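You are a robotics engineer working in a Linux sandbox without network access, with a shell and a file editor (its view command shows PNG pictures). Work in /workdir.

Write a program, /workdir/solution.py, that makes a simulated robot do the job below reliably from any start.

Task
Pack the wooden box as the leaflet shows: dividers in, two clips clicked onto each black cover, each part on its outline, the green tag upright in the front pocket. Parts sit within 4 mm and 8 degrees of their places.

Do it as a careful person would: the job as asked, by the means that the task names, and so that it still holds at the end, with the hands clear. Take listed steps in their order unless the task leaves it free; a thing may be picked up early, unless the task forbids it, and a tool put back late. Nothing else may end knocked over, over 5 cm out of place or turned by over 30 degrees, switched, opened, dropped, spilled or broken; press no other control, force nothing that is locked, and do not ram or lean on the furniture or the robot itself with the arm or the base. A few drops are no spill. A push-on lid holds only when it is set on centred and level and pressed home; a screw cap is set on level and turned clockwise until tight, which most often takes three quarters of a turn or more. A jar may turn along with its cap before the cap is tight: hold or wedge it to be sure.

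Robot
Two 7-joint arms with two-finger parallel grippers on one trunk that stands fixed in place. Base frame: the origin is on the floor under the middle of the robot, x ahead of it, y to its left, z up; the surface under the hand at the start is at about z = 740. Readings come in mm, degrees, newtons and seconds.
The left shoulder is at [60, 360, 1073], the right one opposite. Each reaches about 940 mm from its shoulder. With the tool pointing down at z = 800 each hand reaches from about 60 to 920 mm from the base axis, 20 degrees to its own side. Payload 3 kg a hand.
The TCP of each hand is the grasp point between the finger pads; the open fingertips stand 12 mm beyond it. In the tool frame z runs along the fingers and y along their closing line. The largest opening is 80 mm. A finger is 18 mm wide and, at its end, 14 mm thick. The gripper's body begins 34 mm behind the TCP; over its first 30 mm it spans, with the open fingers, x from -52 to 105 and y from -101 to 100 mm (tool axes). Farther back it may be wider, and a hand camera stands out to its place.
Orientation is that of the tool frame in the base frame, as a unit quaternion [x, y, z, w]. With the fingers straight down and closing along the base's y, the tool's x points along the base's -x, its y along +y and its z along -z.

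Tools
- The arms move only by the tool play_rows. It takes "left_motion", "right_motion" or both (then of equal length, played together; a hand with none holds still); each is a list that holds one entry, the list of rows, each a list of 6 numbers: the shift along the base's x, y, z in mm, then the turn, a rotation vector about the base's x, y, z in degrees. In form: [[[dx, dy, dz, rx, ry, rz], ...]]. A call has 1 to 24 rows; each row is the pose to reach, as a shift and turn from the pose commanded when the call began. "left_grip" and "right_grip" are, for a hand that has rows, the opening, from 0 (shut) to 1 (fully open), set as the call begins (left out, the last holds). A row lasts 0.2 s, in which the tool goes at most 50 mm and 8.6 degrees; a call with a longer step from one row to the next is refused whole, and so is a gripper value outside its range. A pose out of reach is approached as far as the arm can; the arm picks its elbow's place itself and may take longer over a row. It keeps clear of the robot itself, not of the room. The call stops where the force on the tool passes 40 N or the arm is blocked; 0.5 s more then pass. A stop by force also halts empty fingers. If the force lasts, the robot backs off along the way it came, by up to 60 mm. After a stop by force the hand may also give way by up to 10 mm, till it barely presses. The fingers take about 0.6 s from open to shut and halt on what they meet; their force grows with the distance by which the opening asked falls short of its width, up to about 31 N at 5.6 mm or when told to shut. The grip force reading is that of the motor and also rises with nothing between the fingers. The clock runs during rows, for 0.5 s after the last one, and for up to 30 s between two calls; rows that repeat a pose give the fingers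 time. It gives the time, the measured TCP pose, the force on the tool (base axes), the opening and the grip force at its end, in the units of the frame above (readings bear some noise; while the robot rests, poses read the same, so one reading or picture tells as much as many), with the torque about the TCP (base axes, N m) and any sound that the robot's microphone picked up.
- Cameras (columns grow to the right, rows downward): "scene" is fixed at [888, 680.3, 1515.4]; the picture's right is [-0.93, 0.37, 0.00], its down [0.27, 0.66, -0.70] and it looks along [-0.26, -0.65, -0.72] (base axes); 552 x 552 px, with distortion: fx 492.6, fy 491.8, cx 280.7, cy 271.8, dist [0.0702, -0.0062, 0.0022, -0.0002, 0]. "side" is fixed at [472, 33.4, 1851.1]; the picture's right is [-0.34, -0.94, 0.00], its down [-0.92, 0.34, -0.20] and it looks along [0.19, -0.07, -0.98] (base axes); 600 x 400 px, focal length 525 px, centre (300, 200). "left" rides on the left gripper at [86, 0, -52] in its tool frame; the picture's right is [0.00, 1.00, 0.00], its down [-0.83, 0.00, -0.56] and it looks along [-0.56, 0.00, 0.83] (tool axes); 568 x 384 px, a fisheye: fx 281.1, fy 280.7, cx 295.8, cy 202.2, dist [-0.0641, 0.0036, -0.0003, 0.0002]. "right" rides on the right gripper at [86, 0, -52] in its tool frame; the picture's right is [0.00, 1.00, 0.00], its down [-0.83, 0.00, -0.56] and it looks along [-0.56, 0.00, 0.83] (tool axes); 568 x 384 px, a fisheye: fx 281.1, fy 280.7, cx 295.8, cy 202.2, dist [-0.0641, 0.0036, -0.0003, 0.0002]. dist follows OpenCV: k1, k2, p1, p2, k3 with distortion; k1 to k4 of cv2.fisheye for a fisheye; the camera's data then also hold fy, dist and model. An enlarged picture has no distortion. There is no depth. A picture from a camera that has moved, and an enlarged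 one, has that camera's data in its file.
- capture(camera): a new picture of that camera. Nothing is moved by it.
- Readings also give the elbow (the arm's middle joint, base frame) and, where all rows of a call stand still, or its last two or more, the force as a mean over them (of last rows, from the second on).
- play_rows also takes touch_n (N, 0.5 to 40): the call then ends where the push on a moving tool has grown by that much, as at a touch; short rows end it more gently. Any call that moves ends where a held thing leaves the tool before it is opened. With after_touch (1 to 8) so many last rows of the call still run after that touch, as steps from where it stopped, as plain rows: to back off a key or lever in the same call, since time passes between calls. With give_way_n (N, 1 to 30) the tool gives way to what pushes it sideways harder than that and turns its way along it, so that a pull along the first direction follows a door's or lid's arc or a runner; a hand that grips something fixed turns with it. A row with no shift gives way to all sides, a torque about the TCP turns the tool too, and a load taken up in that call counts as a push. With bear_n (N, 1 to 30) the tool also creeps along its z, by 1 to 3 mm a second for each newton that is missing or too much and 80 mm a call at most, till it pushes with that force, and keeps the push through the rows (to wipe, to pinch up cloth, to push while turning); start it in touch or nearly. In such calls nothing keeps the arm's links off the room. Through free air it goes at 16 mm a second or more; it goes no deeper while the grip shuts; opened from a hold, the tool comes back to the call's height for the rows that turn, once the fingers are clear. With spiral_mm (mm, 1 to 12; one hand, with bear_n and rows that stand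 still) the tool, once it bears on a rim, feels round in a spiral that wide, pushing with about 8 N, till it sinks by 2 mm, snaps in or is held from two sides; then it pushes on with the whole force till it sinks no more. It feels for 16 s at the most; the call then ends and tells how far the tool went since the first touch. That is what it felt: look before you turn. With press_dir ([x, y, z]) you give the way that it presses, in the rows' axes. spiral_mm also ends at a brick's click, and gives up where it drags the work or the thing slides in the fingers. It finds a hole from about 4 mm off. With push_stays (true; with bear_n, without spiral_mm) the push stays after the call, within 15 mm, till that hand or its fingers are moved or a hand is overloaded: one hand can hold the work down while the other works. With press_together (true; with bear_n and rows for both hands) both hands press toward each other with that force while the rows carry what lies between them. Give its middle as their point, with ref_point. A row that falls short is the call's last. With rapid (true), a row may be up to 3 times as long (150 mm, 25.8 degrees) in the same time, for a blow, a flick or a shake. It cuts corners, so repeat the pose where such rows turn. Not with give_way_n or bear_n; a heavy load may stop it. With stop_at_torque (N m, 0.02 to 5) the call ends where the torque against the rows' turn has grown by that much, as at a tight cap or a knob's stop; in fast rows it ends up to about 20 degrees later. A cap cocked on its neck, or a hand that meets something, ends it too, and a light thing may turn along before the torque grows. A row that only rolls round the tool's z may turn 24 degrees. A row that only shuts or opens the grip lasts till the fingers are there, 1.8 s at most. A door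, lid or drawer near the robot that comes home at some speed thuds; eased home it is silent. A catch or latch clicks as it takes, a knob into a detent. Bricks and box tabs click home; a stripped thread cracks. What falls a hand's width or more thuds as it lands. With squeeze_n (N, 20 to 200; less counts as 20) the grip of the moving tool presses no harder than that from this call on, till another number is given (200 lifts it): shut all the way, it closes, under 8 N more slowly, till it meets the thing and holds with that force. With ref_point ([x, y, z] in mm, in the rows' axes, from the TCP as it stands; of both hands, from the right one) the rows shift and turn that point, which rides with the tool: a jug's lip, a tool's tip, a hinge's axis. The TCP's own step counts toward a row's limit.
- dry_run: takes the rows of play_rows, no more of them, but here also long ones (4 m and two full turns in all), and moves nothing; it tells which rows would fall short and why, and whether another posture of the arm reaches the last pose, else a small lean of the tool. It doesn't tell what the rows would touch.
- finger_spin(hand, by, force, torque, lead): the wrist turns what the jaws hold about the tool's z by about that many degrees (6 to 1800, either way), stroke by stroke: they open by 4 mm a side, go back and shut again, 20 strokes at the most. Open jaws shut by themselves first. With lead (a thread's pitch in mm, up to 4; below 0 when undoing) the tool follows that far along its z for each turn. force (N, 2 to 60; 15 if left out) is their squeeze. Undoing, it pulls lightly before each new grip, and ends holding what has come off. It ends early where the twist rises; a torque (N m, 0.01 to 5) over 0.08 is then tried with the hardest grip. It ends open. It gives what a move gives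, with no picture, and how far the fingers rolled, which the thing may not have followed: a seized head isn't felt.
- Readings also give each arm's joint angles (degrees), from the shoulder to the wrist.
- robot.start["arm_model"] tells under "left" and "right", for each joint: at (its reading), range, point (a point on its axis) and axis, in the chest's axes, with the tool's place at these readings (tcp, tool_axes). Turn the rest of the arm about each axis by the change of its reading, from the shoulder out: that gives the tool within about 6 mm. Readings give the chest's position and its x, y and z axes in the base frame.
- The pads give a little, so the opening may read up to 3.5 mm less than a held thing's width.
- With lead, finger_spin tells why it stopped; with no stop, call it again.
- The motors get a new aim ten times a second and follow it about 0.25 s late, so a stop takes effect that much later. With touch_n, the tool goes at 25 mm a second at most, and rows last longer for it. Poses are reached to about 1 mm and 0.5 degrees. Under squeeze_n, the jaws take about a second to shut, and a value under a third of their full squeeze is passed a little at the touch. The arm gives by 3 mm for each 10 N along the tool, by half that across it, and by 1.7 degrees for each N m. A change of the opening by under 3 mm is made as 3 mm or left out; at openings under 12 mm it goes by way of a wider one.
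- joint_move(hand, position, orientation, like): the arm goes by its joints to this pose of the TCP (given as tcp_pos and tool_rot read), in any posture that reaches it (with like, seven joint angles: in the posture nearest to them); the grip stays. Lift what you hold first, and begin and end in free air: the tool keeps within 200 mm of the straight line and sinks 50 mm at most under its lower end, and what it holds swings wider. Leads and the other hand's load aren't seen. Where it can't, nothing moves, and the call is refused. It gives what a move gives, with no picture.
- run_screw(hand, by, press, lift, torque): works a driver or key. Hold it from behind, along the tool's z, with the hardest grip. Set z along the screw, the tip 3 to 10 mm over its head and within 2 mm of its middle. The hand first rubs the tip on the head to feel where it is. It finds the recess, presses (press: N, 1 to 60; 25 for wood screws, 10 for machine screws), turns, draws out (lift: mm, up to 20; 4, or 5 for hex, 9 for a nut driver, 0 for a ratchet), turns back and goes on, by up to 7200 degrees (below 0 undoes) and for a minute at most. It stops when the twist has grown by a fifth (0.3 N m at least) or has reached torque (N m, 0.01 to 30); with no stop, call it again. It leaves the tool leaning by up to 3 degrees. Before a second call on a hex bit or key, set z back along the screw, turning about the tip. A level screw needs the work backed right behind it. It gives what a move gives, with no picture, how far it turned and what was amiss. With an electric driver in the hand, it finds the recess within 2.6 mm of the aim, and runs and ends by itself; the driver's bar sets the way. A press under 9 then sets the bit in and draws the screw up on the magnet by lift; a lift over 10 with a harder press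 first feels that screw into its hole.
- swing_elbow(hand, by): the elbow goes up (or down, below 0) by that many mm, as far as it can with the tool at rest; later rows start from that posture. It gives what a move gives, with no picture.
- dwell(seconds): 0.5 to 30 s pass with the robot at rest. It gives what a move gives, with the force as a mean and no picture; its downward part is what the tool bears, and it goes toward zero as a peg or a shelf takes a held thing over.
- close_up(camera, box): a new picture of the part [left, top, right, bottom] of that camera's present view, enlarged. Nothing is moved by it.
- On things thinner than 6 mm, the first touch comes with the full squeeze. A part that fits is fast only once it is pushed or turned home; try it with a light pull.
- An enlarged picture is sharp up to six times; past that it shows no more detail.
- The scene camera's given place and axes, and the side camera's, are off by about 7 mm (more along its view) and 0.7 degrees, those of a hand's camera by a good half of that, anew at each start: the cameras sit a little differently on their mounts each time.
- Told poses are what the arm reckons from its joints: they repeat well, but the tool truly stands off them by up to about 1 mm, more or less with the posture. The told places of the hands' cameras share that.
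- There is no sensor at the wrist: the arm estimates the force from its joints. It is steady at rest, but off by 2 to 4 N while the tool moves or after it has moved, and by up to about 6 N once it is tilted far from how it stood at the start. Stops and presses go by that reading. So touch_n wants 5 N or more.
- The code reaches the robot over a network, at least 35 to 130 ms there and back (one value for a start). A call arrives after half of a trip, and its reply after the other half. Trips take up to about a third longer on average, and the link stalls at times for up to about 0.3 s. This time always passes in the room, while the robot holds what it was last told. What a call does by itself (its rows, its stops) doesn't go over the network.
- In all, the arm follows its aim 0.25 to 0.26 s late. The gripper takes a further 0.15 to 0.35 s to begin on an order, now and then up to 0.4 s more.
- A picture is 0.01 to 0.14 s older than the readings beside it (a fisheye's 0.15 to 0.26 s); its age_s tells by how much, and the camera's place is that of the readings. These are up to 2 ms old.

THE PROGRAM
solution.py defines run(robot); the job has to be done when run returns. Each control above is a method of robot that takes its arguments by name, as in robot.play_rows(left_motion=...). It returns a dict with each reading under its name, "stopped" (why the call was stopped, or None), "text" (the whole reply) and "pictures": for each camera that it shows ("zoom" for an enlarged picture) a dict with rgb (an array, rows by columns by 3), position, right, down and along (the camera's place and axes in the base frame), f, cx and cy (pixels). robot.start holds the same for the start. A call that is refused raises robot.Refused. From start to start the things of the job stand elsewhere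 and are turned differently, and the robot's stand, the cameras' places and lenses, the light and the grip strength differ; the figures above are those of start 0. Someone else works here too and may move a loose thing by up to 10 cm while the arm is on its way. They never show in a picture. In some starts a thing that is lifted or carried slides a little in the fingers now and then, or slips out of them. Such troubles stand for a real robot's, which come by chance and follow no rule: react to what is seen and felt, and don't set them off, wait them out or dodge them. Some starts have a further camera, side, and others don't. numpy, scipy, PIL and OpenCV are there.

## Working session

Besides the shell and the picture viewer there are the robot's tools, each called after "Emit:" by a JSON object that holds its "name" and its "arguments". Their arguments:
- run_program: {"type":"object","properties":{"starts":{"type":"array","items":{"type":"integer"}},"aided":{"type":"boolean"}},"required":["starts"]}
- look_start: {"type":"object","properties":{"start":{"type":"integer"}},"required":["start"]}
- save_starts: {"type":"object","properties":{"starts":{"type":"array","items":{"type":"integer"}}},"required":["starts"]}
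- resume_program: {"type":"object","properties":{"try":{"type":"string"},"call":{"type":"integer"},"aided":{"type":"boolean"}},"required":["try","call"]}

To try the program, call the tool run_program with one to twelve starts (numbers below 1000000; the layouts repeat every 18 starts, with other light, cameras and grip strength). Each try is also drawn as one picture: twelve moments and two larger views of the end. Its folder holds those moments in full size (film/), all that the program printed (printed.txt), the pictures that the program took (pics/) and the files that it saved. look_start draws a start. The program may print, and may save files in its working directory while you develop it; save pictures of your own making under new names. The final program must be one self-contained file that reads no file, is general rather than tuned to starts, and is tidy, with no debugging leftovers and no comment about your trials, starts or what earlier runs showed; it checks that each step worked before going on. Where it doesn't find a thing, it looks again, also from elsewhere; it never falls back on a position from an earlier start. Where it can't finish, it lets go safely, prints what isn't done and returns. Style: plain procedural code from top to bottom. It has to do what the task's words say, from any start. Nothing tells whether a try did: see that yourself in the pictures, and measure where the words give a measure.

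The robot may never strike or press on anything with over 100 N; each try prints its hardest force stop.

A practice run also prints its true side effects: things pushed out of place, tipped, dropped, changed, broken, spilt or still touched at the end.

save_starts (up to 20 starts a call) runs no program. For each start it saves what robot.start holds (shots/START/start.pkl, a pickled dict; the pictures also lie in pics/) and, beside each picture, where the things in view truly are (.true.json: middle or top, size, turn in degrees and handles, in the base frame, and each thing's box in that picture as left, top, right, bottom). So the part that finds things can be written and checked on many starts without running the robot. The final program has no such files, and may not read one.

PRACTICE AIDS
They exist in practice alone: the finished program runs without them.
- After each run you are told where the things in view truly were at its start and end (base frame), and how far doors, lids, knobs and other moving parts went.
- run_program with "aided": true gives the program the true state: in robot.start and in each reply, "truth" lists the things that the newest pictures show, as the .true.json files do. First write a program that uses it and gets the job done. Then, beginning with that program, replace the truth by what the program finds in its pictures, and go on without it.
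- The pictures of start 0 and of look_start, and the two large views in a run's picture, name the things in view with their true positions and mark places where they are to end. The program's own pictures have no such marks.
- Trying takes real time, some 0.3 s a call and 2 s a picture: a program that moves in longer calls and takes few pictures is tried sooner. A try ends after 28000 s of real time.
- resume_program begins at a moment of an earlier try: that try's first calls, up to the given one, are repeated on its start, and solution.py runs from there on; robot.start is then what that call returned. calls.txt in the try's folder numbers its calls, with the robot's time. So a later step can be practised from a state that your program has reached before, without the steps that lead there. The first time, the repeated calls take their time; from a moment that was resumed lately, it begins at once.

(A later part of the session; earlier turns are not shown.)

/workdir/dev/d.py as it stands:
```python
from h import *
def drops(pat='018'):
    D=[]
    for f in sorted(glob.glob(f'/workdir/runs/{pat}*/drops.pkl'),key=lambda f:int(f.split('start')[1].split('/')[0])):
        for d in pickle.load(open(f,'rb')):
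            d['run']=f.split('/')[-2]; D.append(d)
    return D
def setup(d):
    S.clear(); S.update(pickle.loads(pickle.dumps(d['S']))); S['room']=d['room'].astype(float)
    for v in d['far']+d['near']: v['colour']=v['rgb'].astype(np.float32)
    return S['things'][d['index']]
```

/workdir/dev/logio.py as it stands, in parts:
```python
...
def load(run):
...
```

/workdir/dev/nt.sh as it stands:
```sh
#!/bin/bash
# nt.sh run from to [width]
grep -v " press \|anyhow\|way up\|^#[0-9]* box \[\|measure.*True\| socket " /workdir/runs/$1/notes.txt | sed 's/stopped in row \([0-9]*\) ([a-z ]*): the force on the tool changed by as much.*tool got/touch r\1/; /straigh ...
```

```bash
cd /workdir && sed -n 322,346p src/60_do.py && cat src/40_find.py src/45_fallen.py
```

```text
    return pose


def take(job):
    """Look at the thing, grip it and lift it; False if it wasn't there or the grip failed."""
    hand, way, thing = job["hand"], job["way"], job["thing"]
    kind, on = thing["kind"], tool_on(way, job["pitch"], job["roll"])
    use(hand)
    set_grip(hand, 80)
    pose = locate(job, on)
    if pose is None:
        return False
    place(thing, pose)
    set_grip(hand, way["before"])
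    up = max((-(pose @ tool_on(way, 0, roll))[:3, 2] for roll in (0, job["roll"])), key=lambda up: up[2])
    height = ((placed(pose, corners_of(kind)) - placed(pose, way["tips"])) @ up).max() + 8
    over, deeper = shifted(pose @ on, height * up), 2.0 if kind in PLATES and way["rest"][0] else 0.0
    if kind in PLATES or up[2] < 0.99:
        travel(hand, raised(over, 20))
    move(hand, over, step=10, rest=1)
    if way["rest"] != UPRIGHT:
        settle(hand, over)
    short = lower(hand, shifted(pose @ on, -deeper * up)) - deeper
    if short < 2.5:
        set_grip(hand, way["hold"])

# ------------------------------------------------------------------ finding things

def tints(view, colour):
    """Brightness, warmth (red over blue) and greenness of colours, as logarithms against the table."""
    c = np.log(colour + 6) - S["grey"][view["hand"]]
    return c.mean(-1), c[..., 0] - c[..., 2], c[..., 1] - c[..., 0]


def table_grey(views):
    """The colour that one camera gives the bare table."""
    ground, colours = grid((300, -600), (880, 600), 10), []
    for view in views:
        colour, sharp = from_above(view, ground, TABLE)
        colours.append(np.log(colour[sharp > 0.05] + 6))
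    colours = np.vstack(colours)
    return np.median(colours[np.abs(colours[:, 0] - colours[:, 2]) < 0.35], axis=0)


def voted(views, ground, z, test):
    """For each spot on the level z, the share of the views that show a colour which passes the test."""
    passed, total = 0, 1e-4
    for view in views:
        colour, sharp = from_above(view, ground, z)
        passed = passed + sharp * test(*tints(view, cv2.blur(colour, (2, 2))))
        total = total + sharp
    return passed / total


def edge_field(views, ground, z):
    """Edge directions on the level z as doubled angles, averaged over the views."""
    field, total = np.zeros(ground.shape, np.float32), 1e-4
    for view in views:
        colour, sharp = from_above(view, ground, z)
        colour = cv2.GaussianBlur(colour, (0, 0), 0.7)
        gx, gy = cv2.Sobel(colour, -1, 1, 0) / 4, cv2.Sobel(colour, -1, 0, 1) / 4
        xx, yy, xy = (gx * gx).mean(2), (gy * gy).mean(2), (gx * gy).mean(2)
        weight = sharp ** 1.5 / (xx + yy + (0.07 * (cv2.blur(colour.mean(2), (5, 5)) + 15)) ** 2)
        field += np.dstack([xx - yy, 2 * xy]) * weight[..., None]
        total = total + sharp ** 1.5
    return field / np.atleast_3d(total)


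def matches(maps, ground, points, weights, yaws, count, apart):
    """The best (score, x, y, yaw) for points with weights(yaw) laid on the maps."""
    pitch = ground[0, 1, 0] - ground[0, 0, 0]
    half = int(np.linalg.norm(points, axis=1).max() / pitch) + 2
    best, best_yaw = np.full(ground.shape[:2], -9.0, np.float32), np.zeros(ground.shape[:2])
    for yaw in yaws:
        cells = np.rint(points @ pose_at([0, 0, 0], yaw)[:2, :2].T / pitch).astype(int) + half
        kernel = np.zeros((2 * half + 1, 2 * half + 1, maps.shape[2]), np.float32)
        np.add.at(kernel, (cells[:, 1], cells[:, 0]), weights(yaw))
        score = sum(cv2.filter2D(maps[..., k], -1, kernel[..., k], borderType=cv2.BORDER_CONSTANT) for k in range(maps.shape[2]))
        best_yaw[score > best] = yaw
        best = np.maximum(best, score)
    found = []
    for _ in range(count):
        k = np.unravel_index(np.argmax(best), best.shape)
        found.append((best[k], *ground[k], best_yaw[k]))
        best[np.linalg.norm(ground - ground[k], axis=2) < apart] = -9
    return found


def rough_box(views, low, high):
    """Where a wood-coloured rim of the box's size stands."""
    ground = grid(low, high, 4.0)
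    wood = voted(views, ground, TABLE + FLOOR + RIM, lambda light, warm, green: (warm > 0.28) & (light > -1.1))
    bands = [ring(BOX_OUTER[0] + out, BOX_OUTER[1] + out, 0, 0, ANY)[:, :2] for out in (-12, -5, 5, 12)]
    weights = np.concatenate([np.full(len(band), sign / len(band)) for band, sign in zip(bands, (0.5, 0.5, -0.5, -0.5))])
    _, x, y, yaw = matches(np.atleast_3d(wood).astype(np.float32), ground, np.vstack(bands), lambda yaw: weights[:, None],
                           np.arange(0, 180, 2.0), 1, 1)[0]
    return pose_at([x, y, TABLE + FLOOR], yaw)


def calibrate(views):
    """Fit one hand camera's seat, and the box, to views of the empty box from different sides."""
    hand, start = views[0]["hand"], S["box"]
    seen = []
    for view in views:
        pose, _, _ = align("box", start, [view], [9, 9, 7, 0, 0, 2])
        pose, quality, _ = align("box", pose, [view], [2, 2, 2, 0.5, 0.5, 0.5])
        if quality > 0.7:
            seen.append((view, np.linalg.inv(camera(view)) @ pose))
    if len(seen) < 3:
        return False
    told, corners = S["mount"][hand], [(x, y, 0) for x in (-100, 100) for y in (-80, 80)]

    def misfit(x):
        box = start @ pose_at([x[0], x[1], 0], x[2])
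        misses = [placed(view["tool"] @ told @ nudge(x[3:]) @ pose, corners) - placed(box, corners) for view, pose in seen]
        return np.r_[np.ravel(misses), x[3:6] / 10, x[6:] / 0.7]

    x = least_squares(misfit, np.zeros(9)).x
    S["mount"][hand], S["box"] = told @ nudge(x[3:]), start @ pose_at([x[0], x[1], 0], x[2])
    S["box"], quality, _ = align("box", S["box"], [view for view, _ in seen], [2, 2, 0, 0, 0, 0.3],
                                 mount_spread=[2, 2, 2, 0.3, 0.3, 0.3], search=False)
    return quality > 0.7


def label_match(box, views):
    """How well the words on the box's floor read as they should with the box this way round."""
    total = 0.0
    for kind, x in COLUMN.items():
        word = cv2.putText(np.zeros((80, 300), np.uint8), kind.upper(), (5, 65), cv2.FONT_HERSHEY_SIMPLEX, 2, 255, 7)
        left, top, wide, high = cv2.boundingRect(word)
        half = 6.5 if kind == "cup" else 4.2
        for y in ROWS:
            ground = grid((x - 19, y - half), (x + 19, y + half), 0.5)[::-1]
            points = placed(box, np.dstack([ground, np.zeros(ground.shape[:2])]))
            ink = cv2.resize(word[top:top + high, left:left + wide], ground.shape[1::-1], interpolation=cv2.INTER_AREA)
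            for view in views:
                if sees(view, points).all():
                    total -= np.corrcoef(ink.ravel(), sample(view["colour"], project(view, points)).mean(2).ravel())[0, 1]
    return total


def colours_at(views, pose, spots):
    """Brightness, warmth and greenness of those spots of a thing that the views show."""
    points = placed(pose, spots)
    rows = [np.array(tints(view, sample(view["colour"], project(view, points)[None])[0]))[:, sees(view, points)] for view in views]
    return np.hstack(rows)


def coloured(kind, light, warm, green):
    """Whether a colour can belong to a thing of this kind."""
    if kind in PLATES:
        return (green > 0.2) & (warm > -0.4) if kind == "tag" else (warm > 0.2) & (green < -0.1)
    return (np.abs(warm + 0.02) < 0.17) & (np.abs(green) < 0.12)


def right_colour(kind, pose, views):
    """Whether a thing at this pose has the colour of its kind and stands out as it should."""
    x, y, z = SIZE[kind] / [2, 2, 1]
    if kind == "clip":
        spots = ring(1.5, 1.5, 1.5, z, ANY, gap=1.5)
    elif kind in PLATES:
        spots = strokes([(2 - x, 0, z - 1), (x - 2, 0, z - 1)], ANY)
    else:
        spots = ring(x - (5 if kind == "cover" else 2.5), y - 4, 9, z, ANY)
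    own = colours_at(views, pose, spots[:, :3])
    around = colours_at(views, pose, ring(x + 9, y + 9, 9, z / 2, ANY)[:, :3])
    if own.shape[1] == 0 or around.shape[1] == 0:
        return False
    on_table = dict(cover=(-9, -0.95), cup=(-0.6, 0.35), bezel=(-0.6, 9), clip=(0.1, 9))
    in_box = dict(cover=(-9, -0.2), cup=(-0.3, 9), bezel=(0, 9), clip=(0.1, 9))
    low, high = (on_table if pose[2, 3] < TABLE + 5 else in_box).get(kind, (-9, 9))
    return coloured(kind, *np.median(own, axis=1)) and low < np.median(own[0]) - np.percentile(around[0], 60) < high


def best_views(views, p, count):
    """The views that show the point p from nearest above."""
    near = [view for view in views if sees(view, np.array([p]))[0]]
    return sorted(near, key=lambda view: np.linalg.norm((eye(view) - p) * [1.5, 1.5, 1]))[:count]


def covers(pose, half, points):
    """Which ground points lie in the rectangle of half sizes `half` round a pose."""
    return (np.abs((points[..., :2] - pose[:2, 3]) @ pose_at([0, 0, 0], yaw_of(pose))[:2, :2]) < half[:2]).all(-1)


def find(kind, views, low, high, foot, others):
    """Upright things of a kind that stand at the height `foot` clear of `others`: poses, the best first."""
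    edges = edges_of(kind, np.eye(4), [0, 0, 1e4])
    level = np.median(edges[:, 2])
    edges = edges[np.abs(edges[:, 2] - level) < 0.8]
    ground = grid(low, high, 1.5 if kind == "clip" else 2.0)
    taken = height_at(S["room"], ground) > 0
    for pose, half in others:
        taken |= covers(pose, half, ground)
    colour = voted(views, ground, foot + level - (8 if kind in PLATES else 0), lambda *tint: coloured(kind, *tint))
    maps = np.dstack([edge_field(views, ground, foot + level), cv2.dilate(colour, np.ones((3, 3)))]).astype(np.float32) * ~taken[..., None]
    doubled = 2 * np.arctan2(edges[:, 4], edges[:, 3])
    beyond = np.array([(side * (SIZE[kind][0] / 2 + d), 0) for side in (-1, 1) for d in (10, 16, 22, 28) if kind in PLATES]).reshape(-1, 2)

    def weights(yaw):
        angles = doubled + np.radians(2 * yaw)
        return np.vstack([np.c_[-np.cos(angles), -np.sin(angles), np.ones(len(edges))] / len(edges), np.tile([0, 0, -0.05], (len(beyond), 1))])

    yaws = [0] if kind == "clip" else np.arange(0, 180, 1.5 if SIZE[kind][0] > 200 else 5.0)
    found = []
    for score, x, y, yaw in matches(maps, ground, np.vstack([edges[:, :2], beyond]), weights, yaws, 8, 18):
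        near = best_views(views, [x, y, foot + level], 2)
        if score > 1.3 and near:
            spread = [8 if kind in PLATES else 2.5, 2.5, 0, 0, 0, 0 if kind == "clip" else 150 / SIZE[kind].max()]
            fits = [align(kind, pose_at([x, y, foot], yaw), [view], spread) for view in near]
            pose, quality, _ = max(fits, key=lambda fit: fit[1] * fit[2])
            if score + quality > 2 and right_colour(kind, pose, near):
                found.append((2 * score + quality, pose))
    return [pose for _, pose in sorted(found, key=lambda candidate: -candidate[0])]


# ------------------------------------------------------------------ what stands in the way

def height_at(heights, points):
    cells = np.rint((points[..., :2] - MAP_LOW) / MAP_PITCH).astype(int)
    return heights[np.clip(cells[..., 1], 0, heights.shape[0] - 1), np.clip(cells[..., 0], 0, heights.shape[1] - 1)]


def map_room(views):
    """Heights over the table of the blue totes and of the leaflet, which leans away from the robot."""
    ground = grid(MAP_LOW, MAP_HIGH, MAP_PITCH)
    low, high = (ndimage.binary_opening(voted(views, ground, z, lambda light, warm, green: warm < -0.3) > 0.75, iterations=2)
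                 for z in (TABLE, TABLE + TOTE))
    heights = TOTE * (ndimage.binary_dilation(low, iterations=5) & ndimage.binary_dilation(high))
    paper = voted(views, ground, TABLE, lambda light, warm, green: (green < -0.025) & (light > 0) & (warm < 0.22)) > 0.4
    labels, count = ndimage.label(ndimage.binary_opening(ndimage.binary_closing(paper, iterations=3), iterations=2))
    if count:
        sheet = labels == 1 + np.argmax(np.bincount(labels.ravel())[1:])
        hull = cv2.fillConvexPoly(np.zeros(sheet.shape, np.uint8), cv2.convexHull(cv2.findNonZero(sheet.astype(np.uint8))), 1)
        depth = np.cumsum(np.maximum.accumulate(ndimage.binary_dilation(hull, iterations=2), axis=1), axis=1)
        heights = np.maximum(heights, depth * MAP_PITCH * LEAFLET_SLOPE)
    return heights


# ------------------------------------------------------------------ finding things that have fallen

def marked(kind, view):
    """A view with a fourth colour, which marks the material of this kind of thing. It is fitted by outlines."""
    light, warm, green = tints(view, cv2.GaussianBlur(view["colour"], (0, 0), 0.8 if "model" in view else 1.6))
    mark = MARK
    for value, (low, high), soft in zip((light, warm, -green - warm / 3), MATERIAL[kind], (0.3, 0.05, 0.02)):
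        mark = mark * np.clip(0.5 + np.minimum(value - low, high - value) / soft, 0, 1)
    return dict(view, marked=view, colour=np.dstack([view["colour"], mark]).astype(np.float32))


def beside_outline(kind, pose, seen_from, gap):
    """Points `gap` mm inside and outside a thing's outline as seen from a place."""
    edges = outline_edges(kind, within(pose, seen_from))
    points = placed(pose, edges[:, :3])
    out = np.cross(edges[:, 3:6] @ pose[:3, :3].T, seen_from - points)
    out *= gap / (np.linalg.norm(out, axis=1)[:, None] + 1e-9)
    return points - out, points + out


def agreement(kind, pose, views):
    """How well the outline of a thing at this pose parts its material from the rest, up to 1."""
    steps, total = [], 0
    for view in views:
        inner, outer = beside_outline(kind, pose, eye(view), 1.5)
        marks = sample(view["colour"], project(view, np.array([inner, outer])))[..., 3] / MARK
        steps += list((marks[0] - marks[1] / 2)[sees(view, outer)])
        total += len(outer)
    return sum(steps) / max(len(steps), 0.6 * total)


def rough_poses(kind, rest, views, ground, taken):
    """Scores and poses, at any height, for a thing that rests in this way, the best first."""
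    start = resting(kind, rest)
    inner, outer = (beside_outline(kind, start, np.array([0, 0, 1e4]), gap)[side] for side, gap in enumerate((2, 4)))
    weights = np.r_[np.ones(len(inner)), -np.ones(len(outer)) / 2][:, None] / len(inner)
    step = 180 if kind == "clip" and rest != CLIP_SIDE else 500 / SIZE[kind].max()
    yaws, found = np.arange(0, 180 if rest in (UPRIGHT, UPTURNED) else 360, step), []
    for foot in TABLE + np.arange(0, 70, 8):
        laid = [from_above(view, ground, foot + np.median(inner[:, 2])) for view in views]
        marks = sum(colour[..., 3] * sharp for colour, sharp in laid) / (sum(sharp for _, sharp in laid) + 1e-4) / MARK * ~taken
        for some in np.array_split(yaws, min(len(yaws), 6)):
            for score, x, y, yaw in matches(marks[..., None], ground, np.vstack([inner, outer])[:, :2], lambda yaw: weights, some, 3, 15):
                found.append((score, pose_at([x, y, foot], yaw) @ start))
    return sorted(found, key=lambda option: -option[0])


def fit_outline(kind, pose, views, spreads):
    """Fit a thing to marked views in stages, by its inner edges too if they show: how well it fits, up to 1, and its pose."""
    plain = [view["marked"] for view in views if kind not in PLATES and tilt_of(pose) < 45]
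    for spread in spreads:
        pose, quality, shown = align(kind, pose, views + plain, spread, level_frame(kind, pose))
    unusual = tilt_of(pose) > (45 if kind in ("cover", "bezel") else 140)
    return (quality * min(1, shown / 0.6) + agreement(kind, pose, views)) / 2 - 0.1 * unusual, pose


def fit_fallen(kind, rough, views, blocks):
    """Fit a thing as leaning in any way or, if that is nearly as good, as resting squarely on what is under it."""
    lean = min(14, 1600 / SIZE[kind].max())
    spread = np.array([4, 4, 6, *((14, lean) if kind in PLATES else (lean, 14)), lean / 2])
    score, free = fit_outline(kind, rough, views, np.outer([1, 0.6, 0.25], spread))
    fits = [(score, raised(free, np.clip(-depth_in(kind, free, []), 0, 3)))]
    turned = pose_at([0, 0, 0], wrap(yaw_of(level_frame(kind, free)) - yaw_of(level_frame(kind, rough)), 180)) @ rough
    for level in (rough, shifted(turned, middle_of(kind, free) - middle_of(kind, turned))):
        points = placed(level, np.vstack(pieces_of(kind)))
        fall = height_over(points, [block for block in blocks if block[2] < points[:, 2].min() + 10], -2)
        if abs(fall) < 10:
            perched = points[:, 2].min() - fall > TABLE + FLOOR + 2
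            score, pose = fit_outline(kind, raised(level, -fall), views, np.outer([0.8, 0.25], spread * [1, 1, perched, 0, 0, 1]))
            apart = cdist(placed(pose, corners_of(kind)), placed(free, corners_of(kind))).min(1).max()
            fits.append((max(score + 0.06, fits[0][0] + 0.01 if apart < 5 and score > fits[0][0] - 0.2 else 0), pose))
    return max(fits, key=lambda fit: fit[0])


def alike(kind, other):
    return MATERIAL[kind] == MATERIAL[other] or {kind, other} == {"cup", "bezel"}


def is_another(thing, pose):
    """Whether a fit at this pose has settled on another thing that is known."""
    points = placed(pose, np.vstack(pieces_of(thing["kind"])))
    for other in S["things"]:
        if other is not thing and alike(thing["kind"], other["kind"]):
            corners, local = corners_of(other["kind"]), within(other["pose"], points)
            if ((local > corners[0] - 5) & (local < corners[-1] + 5)).all(1).mean() > 0.6:
                return True
    return False


def find_anyhow(thing, views, low, high):
    """Where the views show a thing between two corners, however it lies: scores and poses, the best first."""
    kind, blocks = thing["kind"], obstacles(but=thing)
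    views = [marked(kind, view) for view in views]
    ground = grid(low - SIZE[kind].max() / 2, high + SIZE[kind].max() / 2, 1.5 if kind == "clip" else 2.0)
    taken = height_at(S["room"], ground) > 0
    for other in S["things"]:
        if other is not thing and (alike(kind, other["kind"]) or (other["step"] is None and other["kind"] not in PLATES)):
            frame, half, _ = block_of(other["kind"], other["pose"])
            taken |= covers(frame, half + 2, ground)
    found = []
    for rest in [UPRIGHT] + RESTS[kind]:
        tried = []
        for score, pose in rough_poses(kind, rest, views, ground, taken):
            corners = placed(pose, corners_of(kind))
            if len(tried) == 10 or score < 0.2:
                break
            middle = middle_of(kind, pose)
            near = max(best_views(views, middle, 3), best_views(views, np.maximum(middle, [-np.inf, -np.inf, TABLE + FLOOR + RIM]), 3), key=len)
            if near and -14 < depth_in(kind, pose, blocks) < 14 and all(np.abs(corners - other).max() > 10 for other in tried):
                tried.append(corners)
                found.append(right_way_up(kind, *fit_fallen(kind, pose, near, blocks), [view["marked"] for view in near]))
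                note("anyhow", rest, score, middle_of(kind, pose), found[-1][0], middle_of(kind, found[-1][1]), tilt_of(found[-1][1]), depth_in(kind, found[-1][1], blocks))
    sunk = 14 if kind == "clip" else 7
    found = [option for option in found if -sunk < depth_in(kind, option[1], blocks) < 8 and not is_another(thing, option[1])]
    return sorted(found, key=lambda option: -option[0])


def patterned(kind, pose, views):
    """How much the colour changes from spot to spot where a plate has its print or its notches."""
    areas = [PRINT] if kind == "tag" else [((x - 5, 0, low), (x + 5, 0, high)) for x, low, high in NOTCHES[kind]]
    spots, steps = np.vstack([lattice(*area, 1.5) for area in areas]), [0.0]
    for view in views:
        points = np.array([placed(pose, spots + [aside, 0, 0]) for aside in (-1.5, 1.5)])
        colours = np.log(sample(view["colour"], project(view, points)) + 6)
        steps += list(np.abs(colours[0] - colours[1]).sum(1)[sees(view, points[0])])
    return np.mean(steps)


def right_way_up(kind, score, pose, views):
    """A plate's pose, turned over if its print or notches show at the other edge, and its score with the print counted in."""
    if kind not in PLATES or (kind in DIVIDERS and tilt_of(pose) < 45):
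        return score, pose
    ways = [(patterned(kind, turned, views), turned) for turned in (pose, pose @ nudge([0, 0, SIZE[kind][2], 0, 180, 0]))]
    pattern, pose = max(ways, key=lambda way: way[0])
    note("way up", kind, score, tilt_of(pose), *[way[0] for way in ways])
    return score + 0.2 * (min(pattern, 1.2) - 1) * (kind == "tag"), pose
```

```bash
cd /workdir && cat dev/rec.py dev/build.py; ls dev; cat dev/devtail.py 2>/dev/null; cat dev/x3.py dev/x4.py; cat dev/nj.sh dev/an.sh
```

```text
import pickle as _pickle
class Rec:
    """dev only: logs every call"""
    def __init__(s,robot):
        s._r=robot; s.start=robot.start; s.Refused=robot.Refused; s._f=open('log.pkl','wb'); s.n=0; s.truth=None
        s._put('start',{},robot.start)
    def _put(s,name,kw,r):
        r=dict(r); r['pictures']={k:{**v,'rgb':cv2.imencode('.png',v['rgb'],[cv2.IMWRITE_PNG_COMPRESSION,1])[1]} for k,v in r.get('pictures',{}).items()}
        _pickle.dump((name,kw,r),s._f); s._f.flush()
    def __getattr__(s,name):
        def f(**kw):
            try: r=getattr(s._r,name)(**kw)
            except s.Refused as e:
                s._put(name,kw,{'refused':str(e)}); raise
            s.n+=1; s.truth=r.get('truth'); s._put(name,kw,r); return r
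        return f
import glob,sys,re,ast
src=''.join(open(f).read() for f in sorted(glob.glob('/workdir/src/*.py')))
if len(sys.argv)>1 and sys.argv[1]=='final':
    tree=ast.parse(src); lines=src.split('\n'); drop=set()
    for n in ast.walk(tree):
        if isinstance(n,ast.If) and not n.orelse and all(isinstance(b,ast.Expr) and isinstance(b.value,ast.Call) and getattr(b.value.func,'id','')=='note' for b in n.body): drop|=set(range(n.lineno-1,n.end_lineno))
        if isinstance(n,ast.Expr) and isinstance(n.value,ast.Call) and getattr(n.value.func,'id','')=='note': drop|=set(range(n.lineno-1,n.end_lineno))
    src='\n'.join(l for i,l in enumerate(lines) if i not in drop)
else:
    src+=open('/workdir/dev/rec.py').read()+open('/workdir/dev/devtail.py').read()
    if sys.argv[1:2]==['exp']: src+=open(sys.argv[2]).read(); del sys.argv[1:3]
    if len(sys.argv)>2:
        d='/workdir/runs/'+sys.argv[1]; src=src.replace('_RESUME=None','_RESUME=%r'%((d+'/state%04d.pkl'%int(sys.argv[2]),d+'/lens.pkl'),))
ast.parse(src); open('/workdir/solution.py','w').write(src); print(len(src.split('\n')),'lines')
an.sh
ba.py
base.py
build.py
cal.pkl
d.py
devtail.py
e1.py
ed.py
el.py
el2.py
exp_head.py
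geo.py
h.py
lay.py
lg.py
logio.py
m.png
m2.png
mont.py
nj.sh
nt.sh
rec.py
rul.py
t.py
t1.py
t10.py
t11.py
t12.py
t13.py
t14.py
t15.py
t2.py
t3.py
t4.py
t5.py
t6.py
t7.py
t8.py
t9.py
top.py
x1.py
x2.py
x3.py
x4.py

# ---- dev only
_out=[None]; _RESUME=None
def note(*a,pic=None,quiet=False):
    def f(v):
        if isinstance(v,np.ndarray): return '['+' '.join('%.1f'%x for x in v.ravel())+']'
        if isinstance(v,(float,np.floating)): return '%.2f'%v
        return str(v)
    n=getattr(S.get('robot'),'n',0)
    line='#%d '%n+' '.join(f(v) for v in a)
    if _out[0] is None: _out[0]=open('notes.txt','w')
    _out[0].write(line+'\n'); _out[0].flush()
    if pic:
        view,kind,pose=pic; im=view['rgb'].copy(); e=edges_of(kind,pose,eye(view)); P=placed(pose,e[:,:3]); P=P[sees(view,P)]
        for u in project(view,P): cv2.circle(im,tuple(np.rint(u*16).astype(int).tolist()),14,(255,0,0),-1,cv2.LINE_AA,4)
        cv2.putText(im,line[:70],(2,26),0,0.45,(255,255,0)); cv2.imwrite('o%04d_%s.jpg'%(n,a[0].replace(' ','')),im[...,::-1])
def _snap():
    d={k:v for k,v in S.items() if k not in('robot','lens')}
    d['read']={k:v for k,v in S['read'].items() if k!='pictures'}; d['room']=d['room'].astype(np.float16)
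    _pickle.dump(d,open('state%04d.pkl'%S['robot'].n,'wb'))
_pack=pack
def pack(step):
    _snap(); return _pack(step)
_align=align
def align(kind,pose,views,spread,frame=None,mount_spread=np.zeros(6),search=True):
    r=_align(kind,pose,views,spread,frame,mount_spread,search)
    if len(views)==1 and views[0].get('n')==S['robot'].n and S.get('grey'):
        _pickle.dump(dict(n=S['robot'].n,kind=kind,pose=pose,spread=spread,frame=frame,out=r,blocks=views[0]['blocks'],tool=views[0]['tool'],hand=views[0]['hand'],
            S={k:S[k] for k in('box','mount','things','grey','load')}),_fits[0]); _fits[0].flush()
    return r
_view_of=view_of
def view_of(hand,picture): return dict(_view_of(hand,picture),n=S['robot'].n)
_run=run; _fits=[None]; _begin=begin; _survey=survey
def begin(robot):
    if not _RESUME: return _begin(robot)
    S.clear(); S.update(_pickle.load(open(_RESUME[0],'rb'))); S['room']=S['room'].astype(float); S['robot']=robot
    S['lens']=_pickle.load(open(_RESUME[1],'rb')); S['skip']=True
    S.setdefault('posture',{h:_pickle.load(open(_RESUME[1].replace('lens','log'),'rb'))[2][h+'_joint angles'] for h in SIDE})
def survey(*a):
    if not S.pop('skip',None): return _survey(*a)
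def run(robot):
    _out[0]=None; _fits[0]=open('fits.pkl','wb')
    robot=Rec(robot)
    try: _run(robot)
    finally:
        _snap(); _pickle.dump(S['lens'],open('lens.pkl','wb'))

_travel=travel; _drop={}
_P=dict(clip=0.55,cup=0.6,long=0.4,short=0.35,tag=0.8,cover=0.25,bezel=0.25)
def travel(hand,pose):
    load=load_of(hand)
    if load and not load['thing'].get('tried') and not _RESUME:
        if 'rng' not in _drop: _drop['rng']=np.random.default_rng(int(S['box'][0,3]*1000))
        rng=_drop['rng']; load['thing']['tried']=True
        if rng.random()<_P[load['thing']['kind']]:
            start=S['aim'][hand]; level=max(start[2,3],pose[2,3]); ends=[raised(e,level-e[2,3]) for e in(start,pose)]
            lift=clear_height(hand,between(hand,*ends,12)+ends); ends=[in_reach(hand,raised(e,lift)) for e in ends]
            rows=between(hand,start,ends[0],20)+between(hand,*ends,35); n=len(rows); rows+=[rows[-1]]*4
            k=int(rng.integers(0,n))
            if k: play(hand,rows[:k])
            note('INJECT',load['thing']['kind'],k,n)
            play(hand,rows[k:k+4],**{hand+'_grip':max(0,load['way']['span']+(9 if load['way']['hold']==0 else -9))/80})
    return _travel(hand,pose)
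_search=search
def search(thing,views,low,high):
    r=_search(thing,views,low,high); k=thing['kind']
    T=[t for t in S['robot'].truth or [] if k in t['name']]
    if T:
        p=middle_of(k,thing['pose']); t=min(T,key=lambda t:np.linalg.norm(p-t['centre']))
        note('  truth',r,k,np.array(t['centre']),'err',p-t['centre'],'tilt',t['tilt'],tilt_of(thing['pose']),'box',within(S['box'],p))
    return r
_run2=_run
def _run(robot):
    _drop.clear(); _run2(robot)

_work=work
def work():
    for t in S['things']:
        if t['step'] is None and t['kind']=='tag': look_again('right',t)
    _work()
_in_hand=in_hand
def in_hand(hand,roll):
    _in_hand(hand,roll); load=S['load']; k=load['thing']['kind']
    for t in S['robot'].truth or []:
        if k in t['name']:
            p=tool_pose(hand)@load['pose']; e=(middle_of(k,p)-t['centre'])
            if np.linalg.norm(e)<20: note('  truth',k,e@tool_pose(hand)[:3,:3],'tilt',tilt_of(p),t['tilt'],wrap(yaw_of(p)-t['yaw'],180))
#!/bin/bash
# only the recovery story of a run: nj.sh run from to
/workdir/dev/nt.sh $1 ${2:-0} ${3:-99999} ${4:-135} | grep -v "calibrated\| things \|FOUND\|straighten\|LOST" | awk '
/ put / {if ($5<2.8&&$5>-1.5&&$7==0) next}
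/ take / {if ($5<2.5 && $6>1) next}
/ felt / {if ($3<1.5&&$3>-1.5&&NF==4) next}
/ pressed / {if ($0~/snap/) next}
/ in hand / {s=$0; gsub(/[][]/,"",s); split(s,a," "); if (a[5]^2+a[7]^2<6 && a[11]>0.35) next}
/ CHECK / {s=$0; gsub(/[][]/,"",s); split(s,a," "); if (a[4]^2+a[5]^2<6 && a[6]^2<4) next}
/ handover / {if ($9>2) next}
/ == job / {s=$0; gsub(/[][]/,"",s); split(s,a," "); printf "%s %s %s g%s p%s r%s (%d,%d)->(%d,%d) %s c%d\n",a[1],a[4],toupper(substr(a[5],1,1)),a[6],a[7],a[8],a[9],a[10],a[11],a[12],(a[13]=="True"?"box":a[14]=="True"?"over":"aside"),a[15]; next}
{print}'
#!/bin/bash
# anomalies of a batch
for d in /workdir/runs/$1*; do echo "== $(basename $d) $(grep -c '== job' $d/notes.txt) jobs; $(tail -1 $d/printed.txt | cut -c1-100)"
awk '
/LOST|False$|FALLEN|RIGHT/ {print substr($0,1,110); next}
/ things / {n++; if(n>1) print $1,"things",gsub(/\(/,"("); next}
/ put / {if ($5>2.8||$5<-1.5) print; next}
/ take / {if ($5>=2.5) print; next}
/ felt / {if ($3>1.5||$3<-1.5) print; next}
/ pressed / {if ($0!~/snap/) print; next}
/ in hand / {s=$0; gsub(/[][]/,"",s); split(s,a," "); if (a[5]^2+a[7]^2>4 || a[11]<0.4) print; next}
/ CHECK / {s=$0; gsub(/[][]/,"",s); split(s,a," "); if (a[4]^2+a[5]^2>5) print; next}
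/ box / {s=$0; gsub(/[][]/,"",s); split(s,a," "); if (a[3]^2+a[4]^2>4||a[6]<0.55) print; next}
/ stop / {if ($0!~/changed by as much|left the tool/) print substr($0,1,200)}
' $d/notes.txt | head -${2:-14}; done
```

```bash
cd /workdir && cat dev/logio.py dev/lg.py; ls runs | tail -30; cat dev/t13.py dev/top.py
```

```text
import pickle, cv2, numpy as np, glob
def load(run):
    fs=glob.glob(f'/workdir/runs/{run}/log.pkl') or glob.glob(f'/workdir/runs/{run}*/log.pkl'); assert len(fs)==1,fs
    out=[]
    with open(fs[0],'rb') as f:
        while True:
            try: n,kw,r=pickle.load(f)
            except Exception: break
            for v in r.get('pictures',{}).values(): v['rgb']=cv2.imdecode(v['rgb'],cv2.IMREAD_COLOR)
            out.append((n,kw,r))
    return out
import sys; sys.path.insert(0,'/workdir/dev')
from logio import load
import numpy as np
from scipy.spatial.transform import Rotation
np.set_printoptions(precision=1,suppress=True,linewidth=220)
L=load(sys.argv[1]); a,b=int(sys.argv[2]),int(sys.argv[3]); h=sys.argv[4]
for i in range(a,min(b+1,len(L))):
    n,kw,r=L[i]
    if h+'_tcp_pos' not in r: print(i,n,r.get('refused','')); continue
    rows=kw.get(h+'_motion',[[[0]*6]])[0]
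    e=Rotation.from_matrix(Rotation.from_quat(r[h+'_tool_rot']).as_matrix()@np.diag([-1.,1,-1])).as_euler('ZYX',degrees=True)
    print(i,'%.1f'%r['clock'],len(rows),np.array(rows[-1][:3]),{k[:7]:round(v,2) for k,v in kw.items() if 'motion' not in k and not isinstance(v,(str,list))} or '',np.array(r[h+'_tcp_pos']),e,'F',np.array(r[h+'_contact_force']),'w',r[h+'_width'],r.get('heard',''),(r['stopped'] or '')[:30])
018_start2
018_start4
018_start5
018_start7
018_start9
019_start138
019_start139
019_start140
019_start141
019_start142
019_start143
020_start142
021_start0
021_start10
021_start15
021_start3
021_start4
021_start7
022_start144
022_start145
022_start146
022_start147
022_start148
022_start149
022_start150
022_start151
022_start152
022_start153
022_start154
022_start155
from d import *
import h
from multiprocessing import Pool
D=drops(*sys.argv[3:4]); R=pickle.load(open(sys.argv[2] if len(sys.argv)>2 else '/tmp/res_near.pkl','rb'))
def describe(p):
    return '%s g%d p%d r%d %s c%d'%(p['hand'][0].upper(),p['key'][1],p['pitch'],p['roll'],'direct' if 'direct' in p else ('over>%s g%d '%(p['meeting'][0][0][0].upper(),p['meeting'][0][1]) if 'meeting' in p else 'aside')+'(%d,%d)'%tuple(p['end'][:2,3]),p['cost'])
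def one(i):
    d=D[i]; thing=setup(d); k=d['kind']; c=np.array(d['t']['centre']); t0=time.time(); out='%d %s tilt %d z %d box %s:'%(i,k,d['t']['tilt'],c[2],within(S['box'],c)[:2].round())
    S['things']=[t for t in S['things'] if t is thing or not t.get('gone')]
    thing['pose']=R[i]['near'][0][1]
    step=[s for s in steps_left() if STEPS[s][0]==k][0]
    try: goal=goal_of(step)
    except ValueError: goal=S['box']@seat_of(step)
    for it in range(5):
        p=plan([thing],goal)
        if p:
            out+=' | '+describe(p); thing['pose']=p['end']
            if 'direct' in p: break
        else:
            w=plan_drag(thing)
            if not w: out+=' | NONE'; break
            out+=' | drag %s %s %s'%(w[0][0].upper(),angles(w[0],w[1]).round(),w[2][:2].round()); thing['pose']=shifted(thing['pose'],w[2])
    return out+' %.0fs'%(time.time()-t0),it
if __name__=='__main__':
    cv2.setNumThreads(1); I=eval(sys.argv[1]); n=0
    with Pool(2) as P:
        for o,it in P.imap(one,I):
            if it or 'NONE' in o or len(I)<20 or ' r0' not in o: print(o,flush=True)
            else: n+=1
    print(n,'direct')
from h import *
import h
def state(run,n):
    S.clear(); S.update(pickle.load(open(f'/workdir/runs/{run}/state%04d.pkl'%n,'rb'))); S['room']=S['room'].astype(float)
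def top(extra=(),lo=(300,-350),hi=(1000,550)):
    k=1.0; g=grid(lo,hi,1/k); im=np.full(g.shape[:2]+(3,),255,np.uint8); H=height_at(S['room'],g); im[H>0]=(200,200,255)
    def px(p): return np.rint((p[:,:2]-lo)*k).astype(np.int32)
    for pose,half,t in sorted(obstacles(),key=lambda b:b[2]):
        c=int(np.clip(240-(t-740)*3,0,255)); cv2.fillConvexPoly(im,px(placed(pose,[(a*half[0],b*half[1],0) for a,b in((-1,-1),(1,-1),(1,1),(-1,1))])),(c,c,c))
    for t in [t for t in S['things'] if t['step'] is None]+[dict(kind=a,pose=b) for a,b in extra]:
        cv2.polylines(im,[cv2.convexHull(px(placed(t['pose'],np.vstack(pieces_of(t['kind'])))))],True,(255,0,0) if 'step' in t else (0,160,0),1)
    return im[::-1].copy()
```

View /workdir/start0/pics/000_scene.png

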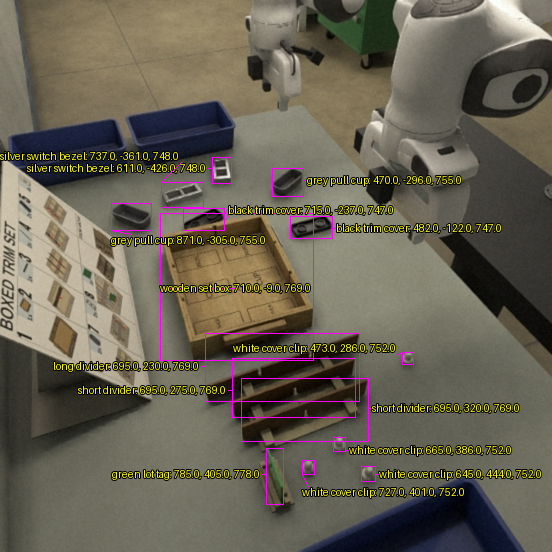

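```bash
cd /workdir && cat > dev/arms.py <<'E'
import pickle,glob,numpy as np,os,sys
from scipy.spatial.transform import Rotation
from scipy.spatial.distance import cdist
np.set_printoptions(precision=0,suppress=True,linewidth=220)
def light(d):
    f=d+'/light.pkl'
    if os.path.exists(f): return pickle.load(open(f,'rb'))
    out=[]
    with open(d+'/log.pkl','rb') as g:
        while True:
            try: n,kw,r=pickle.load(g)
            except Exception: break
            r.pop('pictures',None); out.append((n,kw,r))
    pickle.dump(out,open(f,'wb')); return out
def chain(r,h,sh):
    t=np.array(r[h+'_tcp_pos']); R=Rotation.from_quat(r[h+'_tool_rot']).as_matrix(); w=t-207*R[:,2]; e=np.array(r[h+'_elbow'])
    return np.linspace(e,w,12),np.linspace(w,t,8)
if __name__=='__main__':
  for d in sorted(glob.glob('/workdir/runs/%s*'%sys.argv[1])):
    L=light(d); last=-9; print(d[14:],len(L))
    k=0
    for i,(n,kw,r) in enumerate(L):
        if 'left_tcp_pos' not in r: continue
        a,b=chain(r,'left',0),chain(r,'right',0)
        if 'other arm' in r.get('text','') or (r.get('stopped') and 'orce' in r['stopped'] and r['left_tcp_pos'][2]>880 and r['right_tcp_pos'][2]>880):
            if i-last>3 and k<5: k+=1; print('  ',i,'L',np.array(r['left_tcp_pos']),np.array(r['left_elbow']),'R',np.array(r['right_tcp_pos']),np.array(r['right_elbow']),np.array([cdist(p,q).min() for p in a for q in b]),(r.get('stopped') or 'short')[:20])
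            last=i
E
python dev/arms.py 022; python dev/arms.py 019;  python dev/arms.py 016
```

```text
022_start144 594
022_start145 531
022_start146 932
   128 L [454.  17. 958.] [ 133.  308. 1387.] R [588. -14. 946.] [ 223. -281. 1345.] [348. 273. 259. 138.] stopped in row 22 (l
   134 L [ 470.  440. 1041.] [  57.  373. 1399.] R [398. 284. 946.] [ 201. -133. 1261.] [194. 194. 177. 171.] short
   146 L [ 470.  440. 1041.] [  57.  373. 1399.] R [360. 346. 943.] [ 184.  -95. 1219.] [158. 158. 158. 145.] short
   166 L [ 502.  317. 1040.] [  83.  355. 1399.] R [360. 345. 942.] [ 184.  -95. 1219.] [147. 148. 160. 145.] short
022_start147 694
022_start148 1313
   357 L [ 471.  440. 1040.] [  83.  265. 1385.] R [443. 255. 955.] [ 196. -143. 1276.] [193. 193. 198. 189.] short
   370 L [ 471.  439. 1040.] [  83.  265. 1385.] R [440. 267. 930.] [ 200. -128. 1256.] [192. 192. 178. 174.] short
   374 L [ 468.  418. 1040.] [  49.  359. 1399.] R [440. 267. 931.] [ 200. -128. 1256.] [188. 188. 155. 153.] short
022_start149 626
022_start150 1783
   106 L [ 469.  440. 1039.] [  62.  349. 1399.] R [ 475.  231. 1040.] [ 230. -167. 1274.] [179. 179. 194. 194.] short
   138 L [ 469.  443. 1038.] [  55.  394. 1398.] R [ 460.  241. 1040.] [ 210. -161. 1285.] [187. 187. 202. 201.] short
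022_start151 731
022_start152 290
022_start153 567
022_start154 2271
   204 L [ 519. -247. 1040.] [ 254.  153. 1235.] R [ 469. -442. 1038.] [  54. -392. 1398.] [196. 196. 196. 196.] stopped in row 23 (l
022_start155 573
019_start138 602
019_start139 862
019_start140 624
019_start141 1235
019_start142 1577
019_start143 1603
016_start126 725
016_start127 519
016_start128 487
016_start129 690
016_start130 553
016_start131 533
016_start132 625
016_start133 480
016_start134 594
016_start135 514
016_start136 577
016_start137 577
```

```bash
cd /workdir && cat > /tmp/a.py <<'E'
import sys; sys.path.insert(0,'/workdir/dev')
from arms import *
import collections,re
P={'left':[],'right':[]}; txt=collections.Counter()
for d in sorted(glob.glob('/workdir/runs/0[12]*')):
    if not os.path.exists(d+'/log.pkl') or d[14:17] not in('016','019','021','022'): continue
    L=light(d)
    for i,(n,kw,r) in enumerate(L):
        if 'left_tcp_pos' not in r: continue
        for h in P:
            if h+'_motion' in kw:
                P[h].append(np.r_[r[h+'_tcp_pos'],r[h+'_elbow']])
        t=r['text']
        for line in t.split('\n'):
            if 'reach' in line or 'short' in line or 'stopped' in line: txt[re.sub(r'[-\d.]+','#',line)[:230]]+=1
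for t,c in txt.most_common(20): print(c,t)
for h,s in(('left',1),('right',-1)):
    a=np.array(P[h]); print(h)
    for lo in range(-400,700,50):
        m=(s*a[:,1]>=lo)&(s*a[:,1]<lo+50)
        if m.any(): print(lo,m.sum(),a[m,0].min(),a[m,0].max())
E
python /tmp/a.py; dev/nj.sh 022_start146 100 200; python dev/lg.py 022_start146 124 136 right
```

```text
311 stopped in row # (left hand): the force on the tool changed by as much as was asked; the commanded pose now lies on the row's line, as far along as the tool got
288 stopped in row # (right hand): the force on the tool changed by as much as was asked; the commanded pose now lies on the row's line, as far along as the tool got
286 left hand out of reach, approached as far as the arm can: row # (row #: the arm would meet the other arm; short by # mm and # degrees)
118 left hand out of reach, approached as far as the arm can: row # (row #: joint # at its end (# is at the shoulder); short by # mm and # degrees)
98 right hand out of reach, approached as far as the arm can: row # (row #: the arm would meet the other arm; short by # mm and # degrees)
17 stopped in row # (left hand): the arm was blocked (forearm on something outside); the commanded pose is now the measured one
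14 stopped in row # (left hand): the held thing left the tool; the commanded pose is now the measured one
12 stopped in row # (left hand): the force on the tool passed its limit at # N (the readings are from after the stop); the commanded pose is now the measured one
11 stopped in row # (left hand): the arm was blocked; the commanded pose is now the measured one
10 stopped in row # (right hand): the held thing left the tool; the commanded pose is now the measured one
9 right hand out of reach, approached as far as the arm can: row # (row #: the arm is stretched; short by # mm and # degrees)
6 left hand out of reach, approached as far as the arm can: row # (row #: the arm is stretched; short by # mm and # degrees)
5 left hand out of reach, approached as far as the arm can: row # (row #: joint #, # at its end (# is at the shoulder); short by # mm and # degrees)
1 stopped in row # (right hand): the force on the tool passed its limit at # N (the readings are from after the stop); the commanded pose is now the measured one
1 stopped in row # (left hand): the force on the tool passed its limit at # N (the readings are from after the stop) (hand on the other arm); the commanded pose is now the measured one
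1 stopped in row # (right hand): the force on the tool passed its limit at # N (the readings are from after the stop) (hand on the other arm); the commanded pose is now the measured one
left
-300 42 471.0 561.2
-250 42 519.4 585.5
-200 150 382.9 712.1
-150 614 413.7 729.7
-100 795 495.0 733.5
-50 1867 452.8 798.8
0 1550 406.4 854.1
50 2680 173.3 809.5
100 1493 180.0 847.2
150 1350 368.0 848.6
200 683 385.8 850.7
250 984 386.3 853.3
300 1249 421.5 837.8
350 504 436.2 835.9
400 1082 462.2 785.8
450 138 524.2 834.4
500 89 440.2 785.6
550 36 488.4 625.6
600 12 512.6 550.7
650 36 348.3 512.0
right
-350 21 358.9 373.8
-300 116 397.9 561.7
-250 61 441.1 704.8
-200 254 360.5 689.1
-150 316 311.1 709.2
-100 412 302.2 787.7
-50 667 404.2 776.0
0 2442 404.0 798.3
50 497 476.4 818.4
100 1332 435.5 862.4
150 322 387.8 844.3
200 420 409.9 894.5
250 754 467.8 858.3
300 448 428.4 885.9
350 173 454.0 928.4
400 675 437.5 887.6
450 212 437.2 895.0
500 43 359.8 848.7
550 9 333.0 770.1
600 15 268.6 798.3
650 29 359.4 548.1
#102 long R g2 p0 r0 (696,248)->(694,230) over c94
#130 handover [0.1 1.8 -3.5 -0.3 0.1 0.6] 0.00 [-3.7, 5.3, 2.8]
#134 stop right None [397.9 284.4 945.5] for [360.0 345.0 813.5]
#146 stop right None [360.1 345.5 943.4] for [270.1 191.4 990.0]
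#148 stop right None [360.0 345.5 943.1] for [394.1 126.3 990.0]
#150 stop right None [360.0 345.5 943.2] for [392.5 273.9 990.0]
#152 stop right None [360.1 345.5 943.2] for [444.0 -254.0 1040.0]
#154 stop left None [462.2 433.3 1040.9] for [339.4 317.0 1040.0]
#156 stop left None [462.3 433.3 1040.9] for [354.8 273.0 956.7]
#158 stop left None [462.3 433.3 1040.9] for [393.8 295.5 956.7]
#160 stop left None [462.4 432.5 1040.0] for [380.9 336.2 956.7]
#162 stop right None [359.8 345.4 941.9] for [444.0 -254.0 1040.0]
#166 stop left None [502.0 316.7 1039.8] for [343.9 284.5 1039.8]
#168 stop left None [502.0 316.6 1039.9] for [352.0 247.1 956.7]
#170 stop left None [502.0 316.6 1039.9] for [392.7 266.3 956.7]
#172 stop left None [502.0 316.6 1039.9] for [383.3 307.9 956.7]
#174 stop right None [358.9 344.3 981.6] for [443.9 -254.0 1040.0]
#176 stop left None [503.3 316.3 1051.1] for [327.7 369.6 1015.8]
#178 stop left None [503.3 316.3 1051.1] for [363.3 346.0 956.7]
#180 stop left None [503.3 316.3 1051.1] for [395.6 377.3 956.7]
#182 stop left None [503.3 316.3 1051.1] for [373.4 413.6 956.7]
#183 long R g12 p0 r0 (384,252)->(694,230) over c70
#184 stop left None [503.3 316.3 1051.1] for [470.0 440.0 1040.0]
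#186 stop right None [359.3 344.6 981.8] for [361.0 170.9 813.5]
#188 stop right None [359.2 344.7 981.7] for [361.0 170.9 784.0]
124 338.1 1 [0 0 0]  [586.9 -11.2 947.1] [ 0.1  0.1 44.8] F [-0.4 -2.9 -0.4] w 44.9  
125 339.1 1 [0 0 0]  [586.8 -11.1 947.1] [ 0.1  0.1 44.8] F [-0.4 -2.8 -0.4] w 44.9  
126 340.0 1 [0 0 0]  [586.8 -11.1 947.1] [ 0.1  0.1 44.8] F [-0.4 -3.  -0.3] w 44.9  
127 341.0 1 [0 0 0]  [586.8 -11.1 947.1] [ 0.1  0.1 44.8] F [-0.4 -2.9 -0.4] w 44.9  
128 346.0 1 [0 0 0] {'touch_n': 8} [588.  -13.7 945.5] [ 1.  -0.9 44.2] F [ 1.5 -4.   2.1] w 45.1  stopped in row 22 (left hand):
129 348.6 1 [0 0 0] {'touch_n': 8} [589.  -15.7 944.5] [ 1.7 -1.6 44. ] F [ 2.7 -8.  -2.4] w 45.1  
130 349.9 1 [0 0 0] {'left_gr': 0.0} [589.4 -15.3 945. ] [ 1.5 -1.4 44. ] F [ 2.8 -7.  -1.9] w 45.3  
131 351.4 1 [0 0 0] {'left_gr': 0.38} [588.3 -14.7 944.6] [ 1.4 -1.4 44. ] F [ 1.8 -5.5 -2.5] w 45.4  
132 354.4 1 [0 0 0]  [587.7 -13.3 945.6] [ 0.9 -0.9 44.3] F [ 0.3 -3.3 -1.1] w 45.3  
133 358.4 1 [0 0 0]  [587.7 -13.2 945.6] [ 0.9 -0.9 44.3] F [ 0.6 -3.7 -0.9] w 45.3  
134 363.2 24 [-226.8  356.1 -134. ]  [397.9 284.4 945.5] [76.1 -0.3  6.7] F [-0.5 -0.2 -0.3] w 45.2  
135 368.5 24 [ -24.8   39.6 -107.2]  [373.8 323.9 838.3] [85.5 -0.1  2.3] F [ 0.5 -1.3  1. ] w 45.2  
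136 371.9 14 [-13.1  21.  -56.8]  [360.8 344.7 781.8] [90.4  0.2  0. ] F [ 0.9 -1.7  0.6] w 45.0  
```

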